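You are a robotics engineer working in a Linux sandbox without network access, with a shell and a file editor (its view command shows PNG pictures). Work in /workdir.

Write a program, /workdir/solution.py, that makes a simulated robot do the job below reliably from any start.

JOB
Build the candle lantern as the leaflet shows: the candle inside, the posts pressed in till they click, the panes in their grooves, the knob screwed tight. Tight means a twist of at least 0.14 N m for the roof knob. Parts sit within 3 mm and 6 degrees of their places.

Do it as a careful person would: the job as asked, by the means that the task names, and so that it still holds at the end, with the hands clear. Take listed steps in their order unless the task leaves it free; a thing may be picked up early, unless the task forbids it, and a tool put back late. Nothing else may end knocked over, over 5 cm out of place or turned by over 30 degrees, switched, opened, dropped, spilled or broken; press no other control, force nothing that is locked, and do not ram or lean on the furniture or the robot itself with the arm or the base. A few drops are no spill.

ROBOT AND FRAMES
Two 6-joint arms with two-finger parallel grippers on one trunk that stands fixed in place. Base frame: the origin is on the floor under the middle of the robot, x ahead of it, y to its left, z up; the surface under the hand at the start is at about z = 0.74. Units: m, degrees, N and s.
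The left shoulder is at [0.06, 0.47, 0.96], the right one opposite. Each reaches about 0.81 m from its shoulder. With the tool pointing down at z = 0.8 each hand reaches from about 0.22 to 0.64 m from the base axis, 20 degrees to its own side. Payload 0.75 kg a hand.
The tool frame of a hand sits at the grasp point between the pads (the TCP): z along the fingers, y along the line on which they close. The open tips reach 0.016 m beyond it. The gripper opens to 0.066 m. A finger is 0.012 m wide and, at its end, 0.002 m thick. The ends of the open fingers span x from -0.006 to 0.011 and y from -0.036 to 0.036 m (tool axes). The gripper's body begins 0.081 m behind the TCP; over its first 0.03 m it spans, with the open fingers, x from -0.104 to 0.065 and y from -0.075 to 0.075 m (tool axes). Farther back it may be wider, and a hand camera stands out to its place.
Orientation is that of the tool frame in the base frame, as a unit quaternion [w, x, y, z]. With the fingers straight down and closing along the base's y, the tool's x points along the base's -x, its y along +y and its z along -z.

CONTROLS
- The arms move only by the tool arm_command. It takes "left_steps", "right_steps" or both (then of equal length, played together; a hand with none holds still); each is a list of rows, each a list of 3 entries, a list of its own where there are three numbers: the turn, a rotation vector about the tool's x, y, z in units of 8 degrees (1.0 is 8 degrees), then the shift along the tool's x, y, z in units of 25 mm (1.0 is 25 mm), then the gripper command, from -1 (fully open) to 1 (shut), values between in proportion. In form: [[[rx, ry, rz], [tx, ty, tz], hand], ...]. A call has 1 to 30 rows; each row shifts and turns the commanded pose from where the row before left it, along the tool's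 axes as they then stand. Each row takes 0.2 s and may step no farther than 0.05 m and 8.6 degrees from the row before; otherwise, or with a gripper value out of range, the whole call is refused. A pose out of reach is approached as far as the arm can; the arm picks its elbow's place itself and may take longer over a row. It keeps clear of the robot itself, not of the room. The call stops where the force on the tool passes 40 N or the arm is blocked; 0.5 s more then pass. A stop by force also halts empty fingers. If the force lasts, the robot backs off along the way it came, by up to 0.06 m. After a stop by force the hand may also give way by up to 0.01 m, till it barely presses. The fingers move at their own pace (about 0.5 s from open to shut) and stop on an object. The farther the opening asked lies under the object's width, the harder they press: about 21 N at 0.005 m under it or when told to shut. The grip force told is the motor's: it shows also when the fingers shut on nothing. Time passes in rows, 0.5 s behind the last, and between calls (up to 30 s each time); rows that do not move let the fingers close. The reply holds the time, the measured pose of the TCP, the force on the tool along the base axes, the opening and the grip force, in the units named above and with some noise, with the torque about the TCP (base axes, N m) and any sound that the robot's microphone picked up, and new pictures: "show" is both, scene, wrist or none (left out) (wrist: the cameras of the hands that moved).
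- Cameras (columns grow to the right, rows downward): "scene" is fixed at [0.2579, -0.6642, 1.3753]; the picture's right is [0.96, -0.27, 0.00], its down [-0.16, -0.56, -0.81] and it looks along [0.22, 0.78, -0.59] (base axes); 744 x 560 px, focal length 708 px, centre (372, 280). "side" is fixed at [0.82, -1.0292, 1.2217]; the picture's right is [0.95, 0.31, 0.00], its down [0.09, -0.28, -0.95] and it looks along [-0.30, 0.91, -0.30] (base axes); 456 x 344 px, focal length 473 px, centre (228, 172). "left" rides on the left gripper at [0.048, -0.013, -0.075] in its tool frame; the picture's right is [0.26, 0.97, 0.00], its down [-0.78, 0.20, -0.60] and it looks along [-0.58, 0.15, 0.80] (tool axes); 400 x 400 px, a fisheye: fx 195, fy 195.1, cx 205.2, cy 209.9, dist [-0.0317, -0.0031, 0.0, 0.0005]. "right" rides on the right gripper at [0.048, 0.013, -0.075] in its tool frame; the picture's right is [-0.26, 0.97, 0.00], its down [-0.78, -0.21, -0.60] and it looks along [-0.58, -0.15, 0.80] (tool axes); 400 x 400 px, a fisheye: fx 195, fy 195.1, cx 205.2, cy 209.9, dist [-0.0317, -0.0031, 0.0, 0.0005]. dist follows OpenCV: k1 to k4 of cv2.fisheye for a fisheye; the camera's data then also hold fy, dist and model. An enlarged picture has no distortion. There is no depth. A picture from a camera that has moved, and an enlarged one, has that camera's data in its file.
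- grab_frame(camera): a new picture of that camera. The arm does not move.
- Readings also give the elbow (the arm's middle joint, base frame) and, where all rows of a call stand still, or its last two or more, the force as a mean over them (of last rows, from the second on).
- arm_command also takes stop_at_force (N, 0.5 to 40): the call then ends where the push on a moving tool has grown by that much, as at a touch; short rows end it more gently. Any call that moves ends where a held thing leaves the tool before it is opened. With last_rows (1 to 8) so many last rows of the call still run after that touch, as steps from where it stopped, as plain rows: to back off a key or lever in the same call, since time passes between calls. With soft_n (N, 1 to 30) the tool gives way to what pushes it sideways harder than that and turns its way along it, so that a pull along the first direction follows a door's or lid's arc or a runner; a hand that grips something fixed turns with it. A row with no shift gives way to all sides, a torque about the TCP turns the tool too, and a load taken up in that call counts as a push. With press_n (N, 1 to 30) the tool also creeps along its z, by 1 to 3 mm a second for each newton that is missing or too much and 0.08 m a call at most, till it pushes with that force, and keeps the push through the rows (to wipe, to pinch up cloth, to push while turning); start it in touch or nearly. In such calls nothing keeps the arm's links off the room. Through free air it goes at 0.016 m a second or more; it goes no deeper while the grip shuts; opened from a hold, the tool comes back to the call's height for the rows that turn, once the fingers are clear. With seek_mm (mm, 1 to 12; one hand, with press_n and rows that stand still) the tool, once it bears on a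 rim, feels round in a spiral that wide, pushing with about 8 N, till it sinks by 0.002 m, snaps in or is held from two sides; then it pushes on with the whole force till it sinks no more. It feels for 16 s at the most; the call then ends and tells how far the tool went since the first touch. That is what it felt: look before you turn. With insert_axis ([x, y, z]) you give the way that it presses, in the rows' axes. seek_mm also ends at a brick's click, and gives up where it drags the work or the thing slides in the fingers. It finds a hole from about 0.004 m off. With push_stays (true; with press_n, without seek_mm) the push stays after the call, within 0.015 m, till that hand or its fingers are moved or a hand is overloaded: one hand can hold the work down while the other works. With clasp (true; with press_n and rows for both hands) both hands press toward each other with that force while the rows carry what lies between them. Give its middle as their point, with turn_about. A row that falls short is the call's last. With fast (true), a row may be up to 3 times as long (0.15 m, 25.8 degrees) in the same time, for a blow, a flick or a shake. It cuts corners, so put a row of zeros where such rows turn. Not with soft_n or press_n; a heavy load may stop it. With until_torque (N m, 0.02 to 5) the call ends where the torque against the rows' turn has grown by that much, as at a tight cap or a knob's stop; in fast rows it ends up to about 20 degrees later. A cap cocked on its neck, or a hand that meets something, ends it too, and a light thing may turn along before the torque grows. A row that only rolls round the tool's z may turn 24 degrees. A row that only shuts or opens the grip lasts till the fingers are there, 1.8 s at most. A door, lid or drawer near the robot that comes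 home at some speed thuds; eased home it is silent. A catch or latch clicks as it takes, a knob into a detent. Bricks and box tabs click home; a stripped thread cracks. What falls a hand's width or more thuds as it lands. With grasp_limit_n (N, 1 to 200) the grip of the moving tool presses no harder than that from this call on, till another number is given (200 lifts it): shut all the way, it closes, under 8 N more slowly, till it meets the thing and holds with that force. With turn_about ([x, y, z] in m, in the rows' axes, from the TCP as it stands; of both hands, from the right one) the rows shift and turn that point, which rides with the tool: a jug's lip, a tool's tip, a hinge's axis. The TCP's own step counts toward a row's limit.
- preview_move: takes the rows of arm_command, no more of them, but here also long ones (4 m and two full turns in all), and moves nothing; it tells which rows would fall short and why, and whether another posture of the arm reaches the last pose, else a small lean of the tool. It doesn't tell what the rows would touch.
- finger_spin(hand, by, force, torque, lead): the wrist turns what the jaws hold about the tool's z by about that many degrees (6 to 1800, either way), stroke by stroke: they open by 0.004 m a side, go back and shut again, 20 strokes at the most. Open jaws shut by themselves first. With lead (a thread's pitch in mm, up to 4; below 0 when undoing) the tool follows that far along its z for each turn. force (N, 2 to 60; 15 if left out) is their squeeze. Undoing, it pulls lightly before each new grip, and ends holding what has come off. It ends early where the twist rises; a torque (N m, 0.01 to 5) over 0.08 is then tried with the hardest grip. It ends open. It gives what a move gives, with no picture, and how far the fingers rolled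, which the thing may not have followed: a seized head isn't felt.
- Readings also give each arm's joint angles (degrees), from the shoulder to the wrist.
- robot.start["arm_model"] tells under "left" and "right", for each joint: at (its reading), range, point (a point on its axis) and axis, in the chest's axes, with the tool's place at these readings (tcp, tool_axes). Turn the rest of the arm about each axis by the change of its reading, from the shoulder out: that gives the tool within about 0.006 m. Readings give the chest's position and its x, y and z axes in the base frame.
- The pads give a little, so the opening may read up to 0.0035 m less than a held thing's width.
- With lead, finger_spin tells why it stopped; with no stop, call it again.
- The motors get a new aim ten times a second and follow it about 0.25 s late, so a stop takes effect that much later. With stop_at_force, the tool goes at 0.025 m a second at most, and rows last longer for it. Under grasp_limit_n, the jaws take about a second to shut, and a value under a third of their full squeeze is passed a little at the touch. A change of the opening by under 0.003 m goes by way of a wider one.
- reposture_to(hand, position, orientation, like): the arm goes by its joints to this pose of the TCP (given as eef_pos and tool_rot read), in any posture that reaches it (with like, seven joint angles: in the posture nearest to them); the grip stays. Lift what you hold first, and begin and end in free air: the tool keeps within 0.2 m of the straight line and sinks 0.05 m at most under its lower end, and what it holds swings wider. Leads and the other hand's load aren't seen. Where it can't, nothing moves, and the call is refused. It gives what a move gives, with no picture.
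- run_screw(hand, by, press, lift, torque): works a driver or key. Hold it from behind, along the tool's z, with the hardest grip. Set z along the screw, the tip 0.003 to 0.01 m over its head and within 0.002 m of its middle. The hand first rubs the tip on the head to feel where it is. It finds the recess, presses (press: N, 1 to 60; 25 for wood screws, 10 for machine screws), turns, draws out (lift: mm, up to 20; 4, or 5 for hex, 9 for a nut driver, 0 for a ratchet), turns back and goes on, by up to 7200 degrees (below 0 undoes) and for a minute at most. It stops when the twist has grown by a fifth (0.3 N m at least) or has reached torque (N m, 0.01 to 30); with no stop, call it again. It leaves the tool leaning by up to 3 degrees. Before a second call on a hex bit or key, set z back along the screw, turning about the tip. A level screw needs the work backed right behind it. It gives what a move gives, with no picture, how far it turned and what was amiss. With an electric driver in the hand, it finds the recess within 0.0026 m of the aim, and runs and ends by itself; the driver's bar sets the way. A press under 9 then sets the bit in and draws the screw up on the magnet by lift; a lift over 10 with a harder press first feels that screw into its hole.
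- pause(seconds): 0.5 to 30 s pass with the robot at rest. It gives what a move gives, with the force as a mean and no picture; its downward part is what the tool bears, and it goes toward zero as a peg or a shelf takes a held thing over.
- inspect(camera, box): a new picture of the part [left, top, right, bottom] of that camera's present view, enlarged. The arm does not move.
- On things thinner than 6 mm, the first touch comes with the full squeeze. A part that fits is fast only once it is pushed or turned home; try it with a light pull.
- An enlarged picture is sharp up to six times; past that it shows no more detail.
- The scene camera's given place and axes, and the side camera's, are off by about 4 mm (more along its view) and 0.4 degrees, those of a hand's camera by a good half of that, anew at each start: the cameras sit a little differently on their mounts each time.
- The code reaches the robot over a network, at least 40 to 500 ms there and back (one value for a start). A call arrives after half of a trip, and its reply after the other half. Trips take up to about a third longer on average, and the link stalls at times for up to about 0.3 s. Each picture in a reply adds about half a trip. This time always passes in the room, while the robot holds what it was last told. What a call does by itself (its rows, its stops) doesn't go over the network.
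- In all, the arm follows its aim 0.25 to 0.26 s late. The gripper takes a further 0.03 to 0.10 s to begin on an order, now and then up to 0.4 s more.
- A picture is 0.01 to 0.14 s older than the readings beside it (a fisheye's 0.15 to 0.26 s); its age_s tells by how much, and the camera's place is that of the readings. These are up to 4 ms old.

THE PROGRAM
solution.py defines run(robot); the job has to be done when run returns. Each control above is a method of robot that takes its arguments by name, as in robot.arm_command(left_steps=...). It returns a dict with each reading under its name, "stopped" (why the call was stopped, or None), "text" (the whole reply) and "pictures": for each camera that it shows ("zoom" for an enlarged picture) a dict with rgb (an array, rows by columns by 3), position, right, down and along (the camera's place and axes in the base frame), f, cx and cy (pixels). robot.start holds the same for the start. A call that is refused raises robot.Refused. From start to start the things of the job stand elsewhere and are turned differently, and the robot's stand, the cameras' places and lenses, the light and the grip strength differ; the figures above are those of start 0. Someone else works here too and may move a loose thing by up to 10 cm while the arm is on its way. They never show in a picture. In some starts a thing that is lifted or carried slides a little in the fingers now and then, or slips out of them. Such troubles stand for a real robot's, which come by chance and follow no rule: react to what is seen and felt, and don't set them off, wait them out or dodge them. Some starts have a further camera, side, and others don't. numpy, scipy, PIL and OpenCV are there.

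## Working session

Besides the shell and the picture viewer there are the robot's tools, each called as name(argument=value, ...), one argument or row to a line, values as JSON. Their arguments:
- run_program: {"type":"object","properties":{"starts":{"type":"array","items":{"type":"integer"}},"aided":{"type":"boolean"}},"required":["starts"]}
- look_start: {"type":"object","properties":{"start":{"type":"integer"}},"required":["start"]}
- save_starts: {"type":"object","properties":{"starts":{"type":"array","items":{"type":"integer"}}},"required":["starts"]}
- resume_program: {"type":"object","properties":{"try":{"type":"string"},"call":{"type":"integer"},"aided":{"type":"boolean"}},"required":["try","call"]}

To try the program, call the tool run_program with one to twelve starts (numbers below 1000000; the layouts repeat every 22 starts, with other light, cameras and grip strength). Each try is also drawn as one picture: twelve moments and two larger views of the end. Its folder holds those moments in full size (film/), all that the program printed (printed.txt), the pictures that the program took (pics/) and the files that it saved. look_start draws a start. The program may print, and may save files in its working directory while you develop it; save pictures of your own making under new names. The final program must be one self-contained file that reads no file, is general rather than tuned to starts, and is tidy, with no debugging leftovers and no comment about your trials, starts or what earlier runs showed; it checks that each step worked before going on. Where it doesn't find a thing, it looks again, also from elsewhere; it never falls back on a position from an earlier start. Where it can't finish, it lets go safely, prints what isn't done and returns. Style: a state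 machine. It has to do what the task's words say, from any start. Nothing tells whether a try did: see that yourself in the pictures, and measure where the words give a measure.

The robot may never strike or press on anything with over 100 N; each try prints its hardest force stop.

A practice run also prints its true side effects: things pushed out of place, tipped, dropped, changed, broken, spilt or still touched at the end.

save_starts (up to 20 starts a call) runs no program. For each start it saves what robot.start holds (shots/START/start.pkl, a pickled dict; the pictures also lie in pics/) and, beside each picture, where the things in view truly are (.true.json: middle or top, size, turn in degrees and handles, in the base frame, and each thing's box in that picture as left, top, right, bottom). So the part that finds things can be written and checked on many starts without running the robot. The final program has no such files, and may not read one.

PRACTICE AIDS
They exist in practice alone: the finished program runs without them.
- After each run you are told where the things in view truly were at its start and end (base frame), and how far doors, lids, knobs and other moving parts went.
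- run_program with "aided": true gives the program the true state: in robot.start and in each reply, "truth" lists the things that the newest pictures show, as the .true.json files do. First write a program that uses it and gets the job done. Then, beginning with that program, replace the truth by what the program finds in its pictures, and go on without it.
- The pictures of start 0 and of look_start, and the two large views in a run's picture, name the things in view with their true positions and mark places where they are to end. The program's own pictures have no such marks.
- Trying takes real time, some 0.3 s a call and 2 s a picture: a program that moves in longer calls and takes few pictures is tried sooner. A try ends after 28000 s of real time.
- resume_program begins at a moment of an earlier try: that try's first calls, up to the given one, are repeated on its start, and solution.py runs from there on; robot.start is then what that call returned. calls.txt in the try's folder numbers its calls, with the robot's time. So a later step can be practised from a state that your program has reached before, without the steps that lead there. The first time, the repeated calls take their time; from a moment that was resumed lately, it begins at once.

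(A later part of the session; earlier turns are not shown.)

```bash
cd /workdir && ls && wc -l src/*.py dev/*.py && cat build.py && cat src/10_geometry.py src/20_shapes.py
```

```text
build.py
dev
montage.py
pics
runs
shots
solution.py
src
start0
tmp
   110 src/10_geometry.py
   269 src/20_shapes.py
   222 src/30_vision.py
   272 src/40_arm.py
   149 src/50_world.py
   352 src/60_plan.py
   116 src/70_work.py
   332 src/90_machine.py
    11 dev/a10.py
     9 dev/a11.py
    12 dev/a5.py
     6 dev/a7.py
    11 dev/a8.py
    10 dev/a9.py
    15 dev/c1.py
    59 dev/dv.py
    19 dev/e1.py
    20 dev/e2.py
    25 dev/e3.py
    18 dev/e4.py
    23 dev/e5.py
    12 dev/e6.py
    25 dev/e7.py
    26 dev/e8.py
    16 dev/e9.py
    48 dev/exlib.py
    10 dev/h1.py
     8 dev/h2.py
    99 dev/harness.py
    26 dev/lib2.py
     8 dev/m1.py
    90 dev/m2.py
    19 dev/m3.py
    22 dev/m4.py
    20 dev/m5.py
    22 dev/map.py
     9 dev/meas.py
    36 dev/p1.py
    13 dev/p2.py
     9 dev/plot.py
     9 dev/t.py
    23 dev/x1.py
    40 dev/x2.py
    15 dev/x3.py
    37 dev/x4.py
    39 dev/x5.py
    33 dev/x6.py
    38 dev/x7.py
    45 dev/x8.py
    40 dev/x9.py
     6 dev/y0.py
    24 dev/y1.py
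  2927 total
"""build.py [experiment.py [run_dir call]] : writes solution.py"""
import glob,sys,base64
s=''.join(open(f).read() for f in sorted(glob.glob('/workdir/src/*.py')))
if len(sys.argv)>1:
    s+=open('/workdir/dev/harness.py').read()
    if len(sys.argv)>2:
        s+="import base64\nSTATE=base64.b64decode(%r)\nCALL=%s\n"%(base64.b64encode(open(f'/workdir/runs/{sys.argv[2]}/state_{sys.argv[3]}.pkl','rb').read()),sys.argv[3])
    else: s+="STATE=None\nCALL=0\n"
    s+=open(sys.argv[1]).read()
if len(sys.argv)==1: s=''.join(l for l in s.splitlines(True) if not l.rstrip().endswith('#D'))
compile(s,'solution.py','exec')
open('/workdir/solution.py','w').write(s)
import math

import cv2
import numpy as np
from scipy.spatial import ConvexHull, cKDTree
from scipy.spatial.transform import Rotation

MM = 0.001
DEG = math.pi / 180
UP = np.array([0.0, 0.0, 1.0])
TABLE = 0.74


# ---------------------------------------------------------------- geometry

def norm(v):
    return float(np.linalg.norm(v))


def unit(v):
    return np.asarray(v, float) / max(norm(v), 1e-12)


def wrap(angle, period=2 * math.pi):
    return (angle + period / 2) % period - period / 2


def turn(vector):
    return cv2.Rodrigues(np.array(vector, float))[0]


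def turn_vector(R):
    skew = np.array([R[2, 1] - R[1, 2], R[0, 2] - R[2, 0], R[1, 0] - R[0, 1]]) / 2
    cosine = (np.trace(R) - 1) / 2
    if cosine < -0.9:
        return Rotation.from_matrix(R).as_rotvec()
    return unit(skew) * math.atan2(norm(skew), cosine)


def rot_x(a):
    c, s = math.cos(a), math.sin(a)
    return np.array([[1.0, 0, 0], [0, c, -s], [0, s, c]])


def rot_y(a):
    c, s = math.cos(a), math.sin(a)
    return np.array([[c, 0, s], [0, 1.0, 0], [-s, 0, c]])


def rot_z(a):
    c, s = math.cos(a), math.sin(a)
    return np.array([[c, -s, 0], [s, c, 0], [0, 0, 1.0]])


def pose(p=(0, 0, 0), R=None):
    T = np.eye(4)
    T[:3, 3] = p
    if R is not None:
        T[:3, :3] = R
    return T


def upright(x, y, z, yaw=0.0):
    return pose((x, y, z), rot_z(yaw))


def inv(T):
    return pose(-T[:3, :3].T @ T[:3, 3], T[:3, :3].T)


def apply(T, points):
    return np.asarray(points) @ T[:3, :3].T + T[:3, 3]


def shifted(T, shift):
    return pose(T[:3, 3] + shift, T[:3, :3])


def lifted(T, height):
    return shifted(T, UP * height)


def nudged(T, step):
    """T shifted by step[:3] and turned by step[3:], both along its own axes."""
    return T @ pose(step[:3], turn(step[3:]))


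def gap(A, B):
    """The step that nudges A into B."""
    D = inv(A) @ B
    return np.r_[D[:3, 3], turn_vector(D[:3, :3])]


def adjoint(T):
    """Carries a small step along T's own axes over to the frame in which T is given."""
    A = np.kron(np.eye(2), T[:3, :3])
    A[:3, 3:] = np.cross(T[:3, 3], T[:3, :3].T).T
    return A


def yaw_of(T):
    return math.atan2(T[1, 0] - T[0, 1], T[0, 0] + T[1, 1])


def lean_of(T):
    return math.acos(min(1.0, max(-1.0, T[2, 2])))


def apart(A, B):
    return norm(A[:2, 3] - B[:2, 3])


# ---------------------------------------------------------------- the parts' shapes

class Shape:
    """Edges, round flanks and convex solids of a part. Given in mm, kept in m; z is up from its seat."""

    def __init__(self, spacing=3.0, clear=False):
        self.spacing, self.clear = spacing, clear
        self.corners = np.zeros((0, 3))
        self.points = np.zeros((0, 3))
        self.tangents = np.zeros((0, 3))
        self.weights = np.zeros(0)
        self.ids = np.zeros(0, int)
        self.flanks = []
        self.solids = []

    def _edge(self, points, tangents, weight):
        self.ids = np.r_[self.ids, np.full(len(points), len(self.ids))]
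        self.points = np.vstack([self.points, points * MM])
        self.tangents = np.vstack([self.tangents, tangents])
        self.weights = np.r_[self.weights, np.full(len(points), weight)]

    def line(self, a, b, weight=1.0, trim=1.0, spacing=None):
        a, b = np.array(a, float), np.array(b, float)
        length = norm(b - a)
        count = max(2, round((length - 2 * trim) / (spacing or self.spacing)) + 1)
        along = np.linspace(trim, length - trim, count)[:, None]
        self._edge(a + unit(b - a) * along, np.tile(unit(b - a), (count, 1)), weight)

    def rectangle(self, hx, hy, z, at=(0, 0), **how):
        corners = [(at[0] + sx * hx, at[1] + sy * hy, z) for sx, sy in CORNERS]
        for k in range(4):
            self.line(corners[k - 1], corners[k], **how)

    def circle(self, radius, z, at=(0, 0), weight=1.0):
        count = max(12, round(2 * math.pi * radius / self.spacing))
        a = np.arange(count) * 2 * math.pi / count
        self._edge(np.c_[at[0] + radius * np.cos(a), at[1] + radius * np.sin(a), np.full(count, z)],
                   np.c_[-np.sin(a), np.cos(a), np.zeros(count)], weight)

    def flank(self, radius, low, high, at=(0, 0), weight=1.0):
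        heights = np.linspace(low, high, max(3, round((high - low) / self.spacing) + 1))
        self.flanks.append((np.array(at) * MM, radius * MM, heights * MM, weight))

    def hull(self, corners):
        corners = np.array(corners, float) * MM
        self.solids.append(np.unique(ConvexHull(corners).equations.round(7), axis=0))
        self.corners = np.vstack([self.corners, corners])
        self.middle = (self.corners.min(0) + self.corners.max(0)) / 2
        self.radius = np.linalg.norm(self.corners - self.middle, axis=1).max()

    def block(self, hx, hy, low, high, at=(0, 0)):
        self.hull([(at[0] + sx * hx, at[1] + sy * hy, z) for sx, sy in CORNERS for z in (low, high)])

    def drum(self, radius, low, high):
        self.hull([(radius * math.cos(a), radius * math.sin(a), z)
                   for a in np.arange(12) * math.pi / 6 for z in (low, high)])

    def samples(self, eye):
        """Edge points with tangents, weights and edge numbers; round flanks as seen from eye."""
        parts = [(self.points, self.tangents, self.weights, self.ids)]
        for k, (at, radius, heights, weight) in enumerate(self.flanks):
            d = eye[:2] - at
            if norm(d) > 1.05 * radius:
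                for side in (-1, 1):
                    a = math.atan2(d[1], d[0]) + side * math.acos(radius / norm(d))
                    xy = at + radius * np.array([math.cos(a), math.sin(a)])
                    n = len(heights)
                    parts.append((np.c_[np.tile(xy, (n, 1)), heights], np.tile(UP, (n, 1)),
                                  np.full(n, weight), np.full(n, -4 * k - side - 2)))
        return [np.concatenate(column) for column in zip(*parts)]

    def hides(self, points, eye):
        """Which points lie behind one of the solids, seen from eye."""
        hidden = np.zeros(len(points), bool)
        rays = eye - points
        share = np.clip(((self.middle - points) * rays).sum(1) / (rays * rays).sum(1), 0, 1)
        if not (np.linalg.norm(points + share[:, None] * rays - self.middle, axis=1) < self.radius).any():
            return hidden
        for planes in self.solids:
            depth = points @ planes[:, :3].T + planes[:, 3] + 0.15 * MM
            rate = rays @ planes[:, :3].T
            rate[np.abs(rate) < 1e-12] = 1e-12
            t = -depth / rate
            enter = np.where(rate < 0, t, 0).max(axis=1)
            leave = np.where(rate > 0, t, 1).min(axis=1)
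            hidden |= np.maximum(enter, 0) < np.minimum(leave, 1)
        return hidden

    def distance(self, points):
        """How near the nearest of the points comes to the solids, at the least."""
        if not len(points):
            return 1.0
        return min((points @ planes[:, :3].T + planes[:, 3]).max(axis=1).min() for planes in self.solids)


CORNERS = ((1, 1), (-1, 1), (-1, -1), (1, -1))
POST_SPAN = 44.0
BASE_TOP = 24.0
RECESS_DEPTH = 4.0
SOCKET_FLOOR = 3.0
POST_TOP = 102.0
TENON = 12.0
FRAME_TOP = 12.0
SPIGOT = 7.0
CHIMNEY_TOP = 55.0
STUD_TOP = 64.0
KNOB_TOP = 23.0
RACK_SPAN = 30.0
RACK_TOP = 20.0
SLOTS = (-60.0, -20.0, 20.0, 60.0)
SLOT_FLOOR = 6.0


def base_shape():
    s = Shape(4.0)
    s.rectangle(66, 66, BASE_TOP, trim=7)
    s.rectangle(66, 66, 0, trim=7, weight=0.4)
    s.circle(23.7, BASE_TOP)
    for sx, sy in CORNERS:
        s.rectangle(5.3, 5.3, BASE_TOP, (sx * POST_SPAN, sy * POST_SPAN), trim=2, spacing=2)
    s.block(66, 62, 0, BASE_TOP)
    s.block(62, 66, 0, BASE_TOP)
    return s


def socket_shape():
    s = Shape(2.5)
    s.circle(23, 16)
    s.circle(21.4, 16, weight=0.5)
    s.circle(23, 0.3, weight=0.7)
    s.flank(23, 2, 14)
    s.drum(23.3, 0, 15.6)
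    return s


def candle_shape():
    s = Shape(2.5)
    s.circle(18, 62, weight=0.7)
    s.circle(19.5, 60.6, weight=0.5)
    s.circle(19.5, 1, weight=0.7)
    s.flank(19.5, 4, 58)
    s.drum(19.7, 0, 60.6)
    return s


def post_shape():
    s = Shape(4.0)
    for sx, sy in CORNERS:
        s.line((9 * sx, 9 * sy, 0), (9 * sx, 9 * sy, POST_TOP), trim=3)
        s.block(3.4, 3.4, 0, POST_TOP, (5.6 * sx, 5.6 * sy))
        for a, b in ((9, 2.2), (2.2, 9)):
            s.line((a * sx, b * sy, 0), (a * sx, b * sy, POST_TOP - 8), trim=3)
        for z, inner in ((0, 2.2), (POST_TOP, 3.4)):
            s.line((9 * sx, inner * sy, z), (9 * sx, 9 * sy, z), spacing=1.5)
            s.line((inner * sx, 9 * sy, z), (9 * sx, 9 * sy, z), spacing=1.5)
    s.block(5, 5, 0, POST_TOP)
    s.flank(3, POST_TOP + 1.5, POST_TOP + 6.5)
    return s


def pane_shape():
    """The pane stands along x; y is through the glass."""
    s = Shape(2.0, clear=True)
    corners = [(38.5, 0), (38.5, 100), (-38.5, 100), (-38.5, 0)]
    for (x0, z0), (x1, z1) in zip(corners, corners[1:] + corners[:1]):
        s.line((x0, -1.5, z0), (x0, 1.5, z0), trim=0.8, spacing=0.35)
        for y in (-1.5, 1.5):
            s.line((x0, y, z0), (x1, y, z1), trim=1.5)
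    s.block(38.5, 1.5, 0, 100)
    return s


def frame_shape():
    s = Shape(3.5)
    for z, weight in ((FRAME_TOP, 1.0), (0, 0.5)):
        s.rectangle(55, 55, z, trim=6, weight=weight)
        s.rectangle(33, 33, z, trim=2, weight=weight)
    for sx, sy in CORNERS:
        s.circle(3.7, FRAME_TOP, (sx * POST_SPAN, sy * POST_SPAN))
    for side in (-44, 44):
        s.block(11, 52, 0, FRAME_TOP, (side, 0))
        s.block(52, 11, 0, FRAME_TOP, (0, side))
    return s


def roof_shape():
    s = Shape(3.5)
    eaves, ridge = SPIGOT + 3.5, 33.5
    s.rectangle(58, 58, eaves, trim=3)
    s.rectangle(58, 58, SPIGOT, trim=3, weight=0.5)
    s.rectangle(19.7, 19.7, ridge, trim=3, weight=0.4)
    for sx, sy in CORNERS:
        s.line((58 * sx, 58 * sy, eaves), (19.7 * sx, 19.7 * sy, ridge), trim=4, weight=0.6)
    s.circle(16.2, CHIMNEY_TOP - 0.4, weight=0.4)
    s.flank(17, ridge + 2, CHIMNEY_TOP - 3, weight=0.6)
    s.flank(3, CHIMNEY_TOP + 1.5, STUD_TOP - 2)
    s.circle(2.4, STUD_TOP - 0.3, weight=0.4)
    s.hull([(h * sx, h * sy, z) for sx, sy in CORNERS for h, z in ((58, SPIGOT), (58, eaves), (19.7, ridge))])
    s.drum(17, ridge, CHIMNEY_TOP - 1)
    return s


def knob_shape():
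    s = Shape(2.0)
    s.circle(13.3, 19.3)
    s.circle(11, 21.9, weight=0.5)
    s.circle(13.3, 9.7)
    s.circle(9, 0.3, weight=0.4)
    s.flank(13.3, 11, 18)
    s.drum(13.5, 9.7, 19.3)
    s.drum(11.2, 18, 21.9)
    s.drum(9, 0, 10)
    return s


def post_rack_shape():
    s = Shape(4.0)
    s.rectangle(52, 52, RACK_TOP, trim=7)
    s.rectangle(52, 52, 0, trim=7, weight=0.5)
    s.block(52, 48, 0, RACK_TOP)
    s.block(48, 52, 0, RACK_TOP)
    return s


def pane_rack_shape():
    """The slots run along x."""
    s = Shape(4.0)
    s.rectangle(52, 78, 24, trim=7)
    s.rectangle(52, 78, 0, trim=7, weight=0.5)
    for y in SLOTS:
        for side in (-2, 2):
            s.line((-40, y + side, 24), (40, y + side, 24), trim=3, weight=0.6, spacing=6)
    s.block(52, 74, 0, 24)
    s.block(48, 78, 0, 24)
    return s


def finger_shape(side):
    """One finger in the tool's axes, its pad at y = 0."""
    s = Shape()
    rings = ((17, -7, 10, 3), (-42, -14, 25, 24), (-72, -18, 27, 26))
    s.hull([(x, side * y, z) for z, back, front, thick in rings for x in (back, front) for y in (-0.5, thick)])
    s.hull([(x, side * y, z) for x in (15, 33) for y in (2, 23) for z in (-43, -66)])
    return s


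def palm_shape():
    """The fingers' rail, the bracket behind it and the wrist, in the tool's axes."""
    s = Shape()
    s.block(29, 76, -97, -73, (3, 0))
    s.block(42, 26, -140, -96, (-66, 0))
    s.block(36, 36, -230, -97)
    return s


def lens_shape(side):
    s = Shape()
    s.block(13, 13, -95, -69, (54, -13 * side))
    return s


FINGERS = {side: finger_shape(side) for side in (-1, 1)}
LENSES = {side: lens_shape(side) for side in (-1, 1)}
PALM = palm_shape()
SHAPES = {"base": base_shape(), "socket": socket_shape(), "candle": candle_shape(), "post": post_shape(),
          "pane": pane_shape(), "frame": frame_shape(), "roof": roof_shape(), "knob": knob_shape(),
          "post rack": post_rack_shape(), "pane rack": pane_rack_shape()}
```

```bash
cd /workdir && cat src/30_vision.py src/50_world.py
```

```text
# ---------------------------------------------------------------- pictures and edge fitting

EDGE_TRUST = 0.5
WIDTHS = np.array([0.6, 0.45, 0.35])


class View:
    """A picture with its lens; T is the camera's pose (x right, y down, z along the view)."""

    def __init__(self, data):
        self.rgb = np.ascontiguousarray(data["rgb"])
        self.height, self.width = self.rgb.shape[:2]
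        self.f = np.array([data["f"], data.get("fy", data["f"])])
        self.centre = np.array([data["cx"], data["cy"]]) - 0.5
        self.dist = data.get("dist") if data.get("model") == "fisheye" else None
        axes = np.array([data["right"], data["down"], data["along"]], float).T
        self.T = pose(data["position"], Rotation.from_matrix(axes).as_matrix())
        self.tone = cv2.GaussianBlur(np.sqrt(self.rgb.astype(np.float32) + 12) * 16, (0, 0), 0.7)
        self.blockers = []
        self.owner = self.q = None
        self._slopes = {}

    def _bent(self, theta):
        k, t2 = self.dist, theta * theta
        return theta * (1 + t2 * (k[0] + t2 * (k[1] + t2 * (k[2] + t2 * k[3]))))

    def pixels(self, local):
        """Pixels of points given in the camera's frame."""
        if self.dist is None:
            return local[..., :2] / np.maximum(local[..., 2:], 1e-4) * self.f + self.centre
        r = np.maximum(np.hypot(local[..., :1], local[..., 1:2]), 1e-9)
        return local[..., :2] / r * self._bent(np.arctan2(r, local[..., 2:])) * self.f + self.centre

    def project(self, points):
        return self.pixels(apply(inv(self.T), points))

    def rays(self, pixels):
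        xy = (np.asarray(pixels, float) - self.centre) / self.f
        z = np.ones_like(xy[..., :1])
        if self.dist is not None:
            r = np.maximum(np.linalg.norm(xy, axis=-1, keepdims=True), 1e-9)
            theta = r.copy()
            for _ in range(6):
                theta += r - self._bent(theta)
            xy, z = xy / r * np.sin(theta), np.cos(theta)
        return np.concatenate([xy, z], axis=-1) @ self.T[:3, :3].T

    def on_level(self, pixels, z):
        rays = self.rays(pixels)
        return self.T[:3, 3] + rays * (z - self.T[2, 3]) / np.minimum(rays[..., 2:], -1e-3)

    def shows(self, pixels, margin=4):
        ok = ((pixels > margin) & (pixels < (self.width - 1 - margin, self.height - 1 - margin))).all(axis=-1)
        if self.dist is not None:
            ok &= np.linalg.norm(pixels - self.centre, axis=-1) < 0.49 * self.width
        return ok

    def box(self, points):
        """A box of the picture's proportions, within the picture, round those points."""
        pixels, size = self.project(points), np.array([self.width, self.height])
        share = np.clip(((pixels.max(0) - pixels.min(0) + 16) / size).max(), 1 / 6, 0.7)
        corner = np.clip((pixels.max(0) + pixels.min(0) - share * size) / 2, 0, (1 - share) * size)
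        return [int(a) for a in np.r_[corner, corner + share * size]]

    def slopes(self, blur):
        """The colour gradient's structure tensor (xx, xy, yy) at that blur."""
        if blur not in self._slopes:
            smooth = cv2.GaussianBlur(self.tone, (0, 0), blur)
            gx, gy = (cv2.Sobel(smooth, cv2.CV_32F, *d) * (0.125 * math.hypot(blur, 1)) for d in ((1, 0), (0, 1)))
            self._slopes[blur] = np.dstack([(gx * gx).sum(2), (gx * gy).sum(2), (gy * gy).sum(2)])
        return self._slopes[blur]


class Outline:
    """The edge points of some bodies that a view shows, in the frame of the group that they form."""

    def __init__(self, view, group, T, others=()):
        eye = view.T[:3, 3]
        placed = [(shape, T @ local) for shape, local in group]
        columns = []
        for k, (shape, local) in enumerate(group):
            points, tangents, weights, ids = shape.samples(apply(inv(T @ local), eye))
            columns.append((apply(local, points), tangents @ local[:3, :3].T, weights, ids + 10000 * k))
        self.view = view
        self.points, self.tangents, self.weights, self.ids = (np.concatenate(c) for c in zip(*columns))
        world = apply(T, self.points)
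        keep = view.shows(view.project(world)) & (apply(inv(view.T), world)[:, 2] > 0.01)
        for shape, where in placed + [body for body in others if not body[0].clear] + view.blockers:
            back = inv(where)
            keep[keep] = ~shape.hides(apply(back, world[keep]), apply(back, eye))
        self._keep(keep)
        self.lay(T)
        self._keep(self.stretch > 0.2 * view.f[0] / np.linalg.norm(apply(T, self.points) - eye, axis=1))
        self.lay(T)

    def _keep(self, keep):
        self.points, self.tangents, self.weights, self.ids = (
            a[keep] for a in (self.points, self.tangents, self.weights, self.ids))

    def __len__(self):
        return len(self.points)

    def at(self, T):
        return self.view.project(apply(T, self.points))

    def lay(self, T):
        self.pixels = self.at(T)
        along = self.view.project(apply(T, self.points + self.tangents * 1e-4)) - self.pixels
        self.stretch = np.linalg.norm(along, axis=1) / 1e-4
        self.along = along / np.maximum(self.stretch, 1e-9)[:, None] / 1e-4
        self.normals = self.along[:, ::-1] * (1, -1)

    def crowding(self, limit=2.5):
        """True where another edge runs alongside within so many pixels, so that the two blur together."""
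        pairs = cKDTree(self.pixels).query_pairs(10, output_type="ndarray")
        a, b = pairs.T
        close = ((self.ids[a] != self.ids[b]) & (np.abs((self.along[a] * self.along[b]).sum(1)) > 0.95)
                 & (np.abs(((self.pixels[a] - self.pixels[b]) * self.normals[a]).sum(1)) < limit))
        crowded = np.zeros(len(self), bool)
        crowded[a[close]] = crowded[b[close]] = True
        return crowded

    def scores(self, poses, blur):
        """How well the picture's edges match the outline at each of the poses, from 0 to 1."""
        if len(self) < 5:
            return np.zeros(len(poses))
        every = slice(None, None, 1 + len(self) // 260)
        local = inv(self.view.T) @ np.asarray(poses)
        pixels = self.view.pixels(self.points[every] @ local[:, :3, :3].transpose(0, 2, 1) + local[:, None, :3, 3])
        u = np.clip(np.rint(pixels[..., 0]).astype(int), 0, self.view.width - 1)
        v = np.clip(np.rint(pixels[..., 1]).astype(int), 0, self.view.height - 1)
        s = self.view.slopes(blur)[v, u]
        nx, ny = self.normals[every].T
        across = np.maximum(s[..., 0] * nx * nx + 2 * s[..., 1] * nx * ny + s[..., 2] * ny * ny, 0)
        total = s[..., 0] + s[..., 2] + 1e-6
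        size = np.sqrt(across)
        return (size / (size + 6) * (across / total) ** 3) @ self.weights[every] / self.weights[every].sum()

    def find_edges(self, reach, floor=2.0):
        """For each point, the offsets along its normal and the strengths of the clearest edges nearby."""
        steps = np.arange(-reach - 1.5, reach + 1.6, 0.5)
        line = self.pixels[:, None] + steps[:, None] * self.normals[:, None]
        profile = 0
        for side in (-1.5, 0, 1.5):
            grid = (line + side * self.along[:, None]).astype(np.float32)
            profile = profile + cv2.remap(self.view.tone, grid, None, cv2.INTER_CUBIC,
                                          borderMode=cv2.BORDER_REPLICATE) / 3
        slope = np.linalg.norm(profile[:, 2:] - profile[:, :-2], axis=2)
        before, here, after = slope[:, :-2], slope[:, 1:-1], slope[:, 2:]
        peak = (here >= before) & (here > after) & (here > floor)
        offsets = steps[2:-2] + 0.25 * (after - before) / np.maximum(2 * here - before - after, 1e-6)
        strengths = np.where(peak, here, 0)
        best = np.argsort(-strengths, axis=1)[:, :4]
        return np.take_along_axis(offsets, best, 1), np.take_along_axis(strengths, best, 1)


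class Evidence:
    """The picture's edges near an outline, and the step toward them that they ask of the group."""

    def __init__(self, outline, reach):
        self.outline = outline
        self.weights = outline.weights * np.where(outline.crowding(), 0.3, 1.0)
        self.offsets, self.strengths = outline.find_edges(reach)

    def weigh(self, T, width):
        """Gives the information, the pull, and the weight of the points that lie on an edge."""
        o = self.outline
        camera = inv(o.view.T) @ T
        local = apply(camera, o.points)
        now = o.view.pixels(local)
        across = np.stack([((o.view.pixels(local + axis * 1e-5) - now) * o.normals).sum(1) / 1e-5
                           for axis in camera[:3, :3].T], axis=1)
        J = np.hstack([across, np.cross(o.points, across)])
        misses = self.offsets - ((now - o.pixels) * o.normals).sum(1)[:, None]
        likely = self.strengths / (self.strengths + 8) * np.exp(-0.5 * (misses / width) ** 2)
        share = likely / (likely.sum(1, keepdims=True) + 0.06) * self.weights[:, None] * EDGE_TRUST
        hits = self.weights @ ((np.abs(misses) < 1.0) & (self.strengths > 0)).any(1)
        return J.T @ (J * share.sum(1)[:, None]), J.T @ (share * misses).sum(1), hits


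class Fit:
    """A fitted pose, the share of its outline that lies on edges, and the number of outline points in view."""

    def __init__(self, T, support=0.0, count=0, doubt=None):
        self.T, self.support, self.count, self.doubt = T, support, count, doubt


def refine(views, group, T, spread, others=(), prior=None, reaches=(6, 4, 2.5, 2)):
    """Fits a rigid group's pose to the edges. spread: how far it may lie from prior, along its own axes."""
    prior = T if prior is None else prior
    stiffness = np.diag(1 / np.square(spread))
    fit = Fit(T, doubt=np.array(spread))
    for reach in reaches:
        outlines = [Outline(view, group, T, others) for view in views]
        found = [Evidence(outline, reach) for outline in outlines if len(outline) >= 5]
        if not found:
            break
        for width in WIDTHS * reach:
            information, pull, hits = (sum(column) for column in zip(*(e.weigh(T, width) for e in found)))
            T = nudged(T, np.linalg.solve(information + stiffness, pull + stiffness @ gap(T, prior)))
        fit = Fit(T, hits / sum(e.weights.sum() for e in found), sum(len(e.weights) for e in found),
                  np.sqrt(np.diag(np.linalg.inv(information + stiffness))))
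    return fit


def sweep(views, group, T, radius, step, yaws=(0.0,), others=(), blur=1.5):
    """The best match of the outline among level shifts and turns of T, and its score."""
    span = np.arange(-radius, radius + 1e-9, step)
    shifts = np.array([(x, y, 0) for x in span for y in span if math.hypot(x, y) < radius + step / 2])
    best = (-1.0, T)
    for yaw in yaws:
        start = pose(T[:3, 3], rot_z(yaw) @ T[:3, :3])
        poses = np.repeat(start[None], len(shifts), axis=0)
        poses[:, :3, 3] += shifts
        outlines = [Outline(view, group, start, others) for view in views]
        total = sum(len(o) for o in outlines)
        scores = sum(o.scores(poses, blur) * len(o) for o in outlines) / max(total, 1)
        if scores.max() > best[0]:
            best = (scores.max(), poses[scores.argmax()])
    return best[1], best[0]


# ---------------------------------------------------------------- what is known of the table

TABLE_EDGE = 0.255
LEFT_WALL = 0.61
LEAFLET_FOOT = 0.725
LEAFLET_LEAN = 30 * DEG


class Thing:
    """A part or a rack. It rides with its parent, a thing or an arm, if it has one."""

    def __init__(self, kind, T, parent=None):
        self.kind, self.shape, self.home = kind, SHAPES[kind], T
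        self.put(T, parent)

    def put(self, T, parent=None):
        self.parent = parent
        self.local = inv(self._frame()) @ T

    def _frame(self):
        if self.parent is None:
            return np.eye(4)
        return self.parent.tool if isinstance(self.parent, Arm) else self.parent.T

    @property
    def T(self):
        return self._frame() @ self.local

    @property
    def root(self):
        return self.parent.root if isinstance(self.parent, Thing) else self


class World:
    def __init__(self):
        self.things = []

    def add(self, kind, T, parent=None):
        self.things.append(Thing(kind, T, parent))
        return self.things[-1]

    def all(self, kind):
        return [thing for thing in self.things if thing.kind == kind]

    def one(self, kind):
        return next(iter(self.all(kind)), None)

    def roots(self):
        return [thing for thing in self.things if thing.parent is None]

    def children(self, parent):
        return [thing for thing in self.things if thing.parent is parent]

    def members(self, root):
        return [thing for thing in self.things if thing.root is root]

    def solids(self, without=()):
        return [(thing.shape, thing.T) for thing in self.things if thing not in without]

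    def group(self, root, without=None):
        """The shapes that ride rigidly with a thing, and everything else. Panes rattle, so they are left out."""
        members = [thing for thing in self.members(root) if thing is root or thing.kind != "pane" and thing is not without]
        back = inv(root.T)
        return [(thing.shape, back @ thing.T) for thing in members], self.solids(members)


def clearance(bodies, obstacles):
    """The least distance between two lists of placed shapes, up to 5 cm."""
    least = 0.05
    for shape, T in bodies:
        for other, where in obstacles:
            if norm(apply(T, shape.middle) - apply(where, other.middle)) < shape.radius + other.radius + least:
                relative = inv(T) @ where
                least = min(least, shape.distance(apply(relative, np.vstack([other.points[::2], other.corners]))),
                            other.distance(apply(inv(relative), np.vstack([shape.points[::2], shape.corners]))))
    return least


def room_clearance(bodies):
    """The least distance of placed shapes from the leaflet's stand or the wall, and from the table."""
    points = np.vstack([apply(T, shape.corners) for shape, T in bodies])
    heights = points[:, 2] - TABLE
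    stand = (LEAFLET_FOOT - points[:, 0]) * math.cos(LEAFLET_LEAN) + heights * math.sin(LEAFLET_LEAN)
    return min(stand.min(), LEFT_WALL - points[:, 1].max()), heights.min()


def aim_view(view, world):
    """Turns a hand camera's pose till the things' outlines lie roughly on the picture."""
    group = [(thing.shape, inv(view.T) @ thing.T) for thing in world.things if thing.kind != "pane"]
    span = np.arange(-8, 8.1, 0.7) * DEG
    turns = np.array([(x, y, z) for x in span for y in span for z in np.arange(-6, 6.1, 2) * DEG])
    poses = np.repeat(view.T[None], len(turns), axis=0)
    poses[:, :3, :3] = view.T[:3, :3] @ Rotation.from_rotvec(turns).as_matrix()
    start = poses[Outline(view, group, view.T).scores(poses, 2).argmax()]
    fit = refine([view], group, start, np.r_[[10 * MM] * 3, [3 * DEG] * 3], reaches=(6, 6, 4, 3))
    view.T = view.T @ inv(fit.T) @ view.T
    return fit


def calibrate(views, world, reaches=(5, 4, 3, 2, 2)):
    """Fits the cameras' flaws and the places of the things on the table to all views at once.

    Returns for each thing the share of its outline that lies on edges, view by view.
    """
    owners = list(dict.fromkeys(view.owner for view in views))
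    roots = world.roots()
    spreads = ([owner.spread for owner in owners] + [view.owner.jitter for view in views]
               + [np.array([0.05, 0.05, 0.5])] * len(roots))
    ends = np.cumsum([len(spread) for spread in spreads])
    place = {key: np.arange(end - len(spread), end) for key, spread, end in zip(owners + views + roots, spreads, ends)}
    stiffness = 1 / np.concatenate(spreads) ** 2
    level = np.eye(6)[:, [0, 1, 5]]
    softness = np.diag(np.r_[[0.2 * MM] * 3, [0.2 * DEG] * 3] ** 2)
    jitters = {view: gap(view.owner.camera_at(view.q), view.T) for view in views}
    supports = {}
    for reach in reaches:
        found = []
        for view in views:
            for root in roots:
                outline = Outline(view, *world.group(root)[:1], root.T, world.group(root)[1])
                if len(outline) >= 20:
                    found.append((view, root, Evidence(outline, reach)))
        levers = {view: np.stack([gap(view.owner.camera_at(view.q), view.owner.camera_at(view.q, view.owner.flaws + d))
                                  for d in np.eye(len(view.owner.spread)) * 1e-6], axis=1) / 1e-6 for view in views}
        for width in WIDTHS * reach:
            H = np.diag(stiffness)
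            b = -stiffness * np.concatenate([owner.flaws for owner in owners] + [jitters[view] for view in views]
                                            + [np.zeros(3 * len(roots))])
            supports = {root: [] for root in roots}
            for view, root, evidence in found:
                information, pull, hits = evidence.weigh(root.T, width)
                supports[root].append(hits / evidence.weights.sum())
                soften = np.linalg.inv(np.eye(6) + information @ softness) * min(1.0, supports[root][-1] / 0.7) ** 4
                seen = -adjoint(inv(root.T) @ view.T)
                J = np.hstack([seen @ levers[view], seen, level])
                index = np.r_[place[view.owner], place[view], place[root]]
                H[np.ix_(index, index)] += J.T @ soften @ information @ J
                b[index] += J.T @ soften @ pull
            step = np.linalg.solve(H, b)
            for owner in owners:
                owner.flaws = owner.flaws + step[place[owner]]
            for view in views:
                jitters[view] = jitters[view] + step[place[view]]
                view.T = nudged(view.owner.camera_at(view.q), jitters[view])
            for root in roots:
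                root.put(nudged(root.T, level @ step[place[root]]))
    return supports
```

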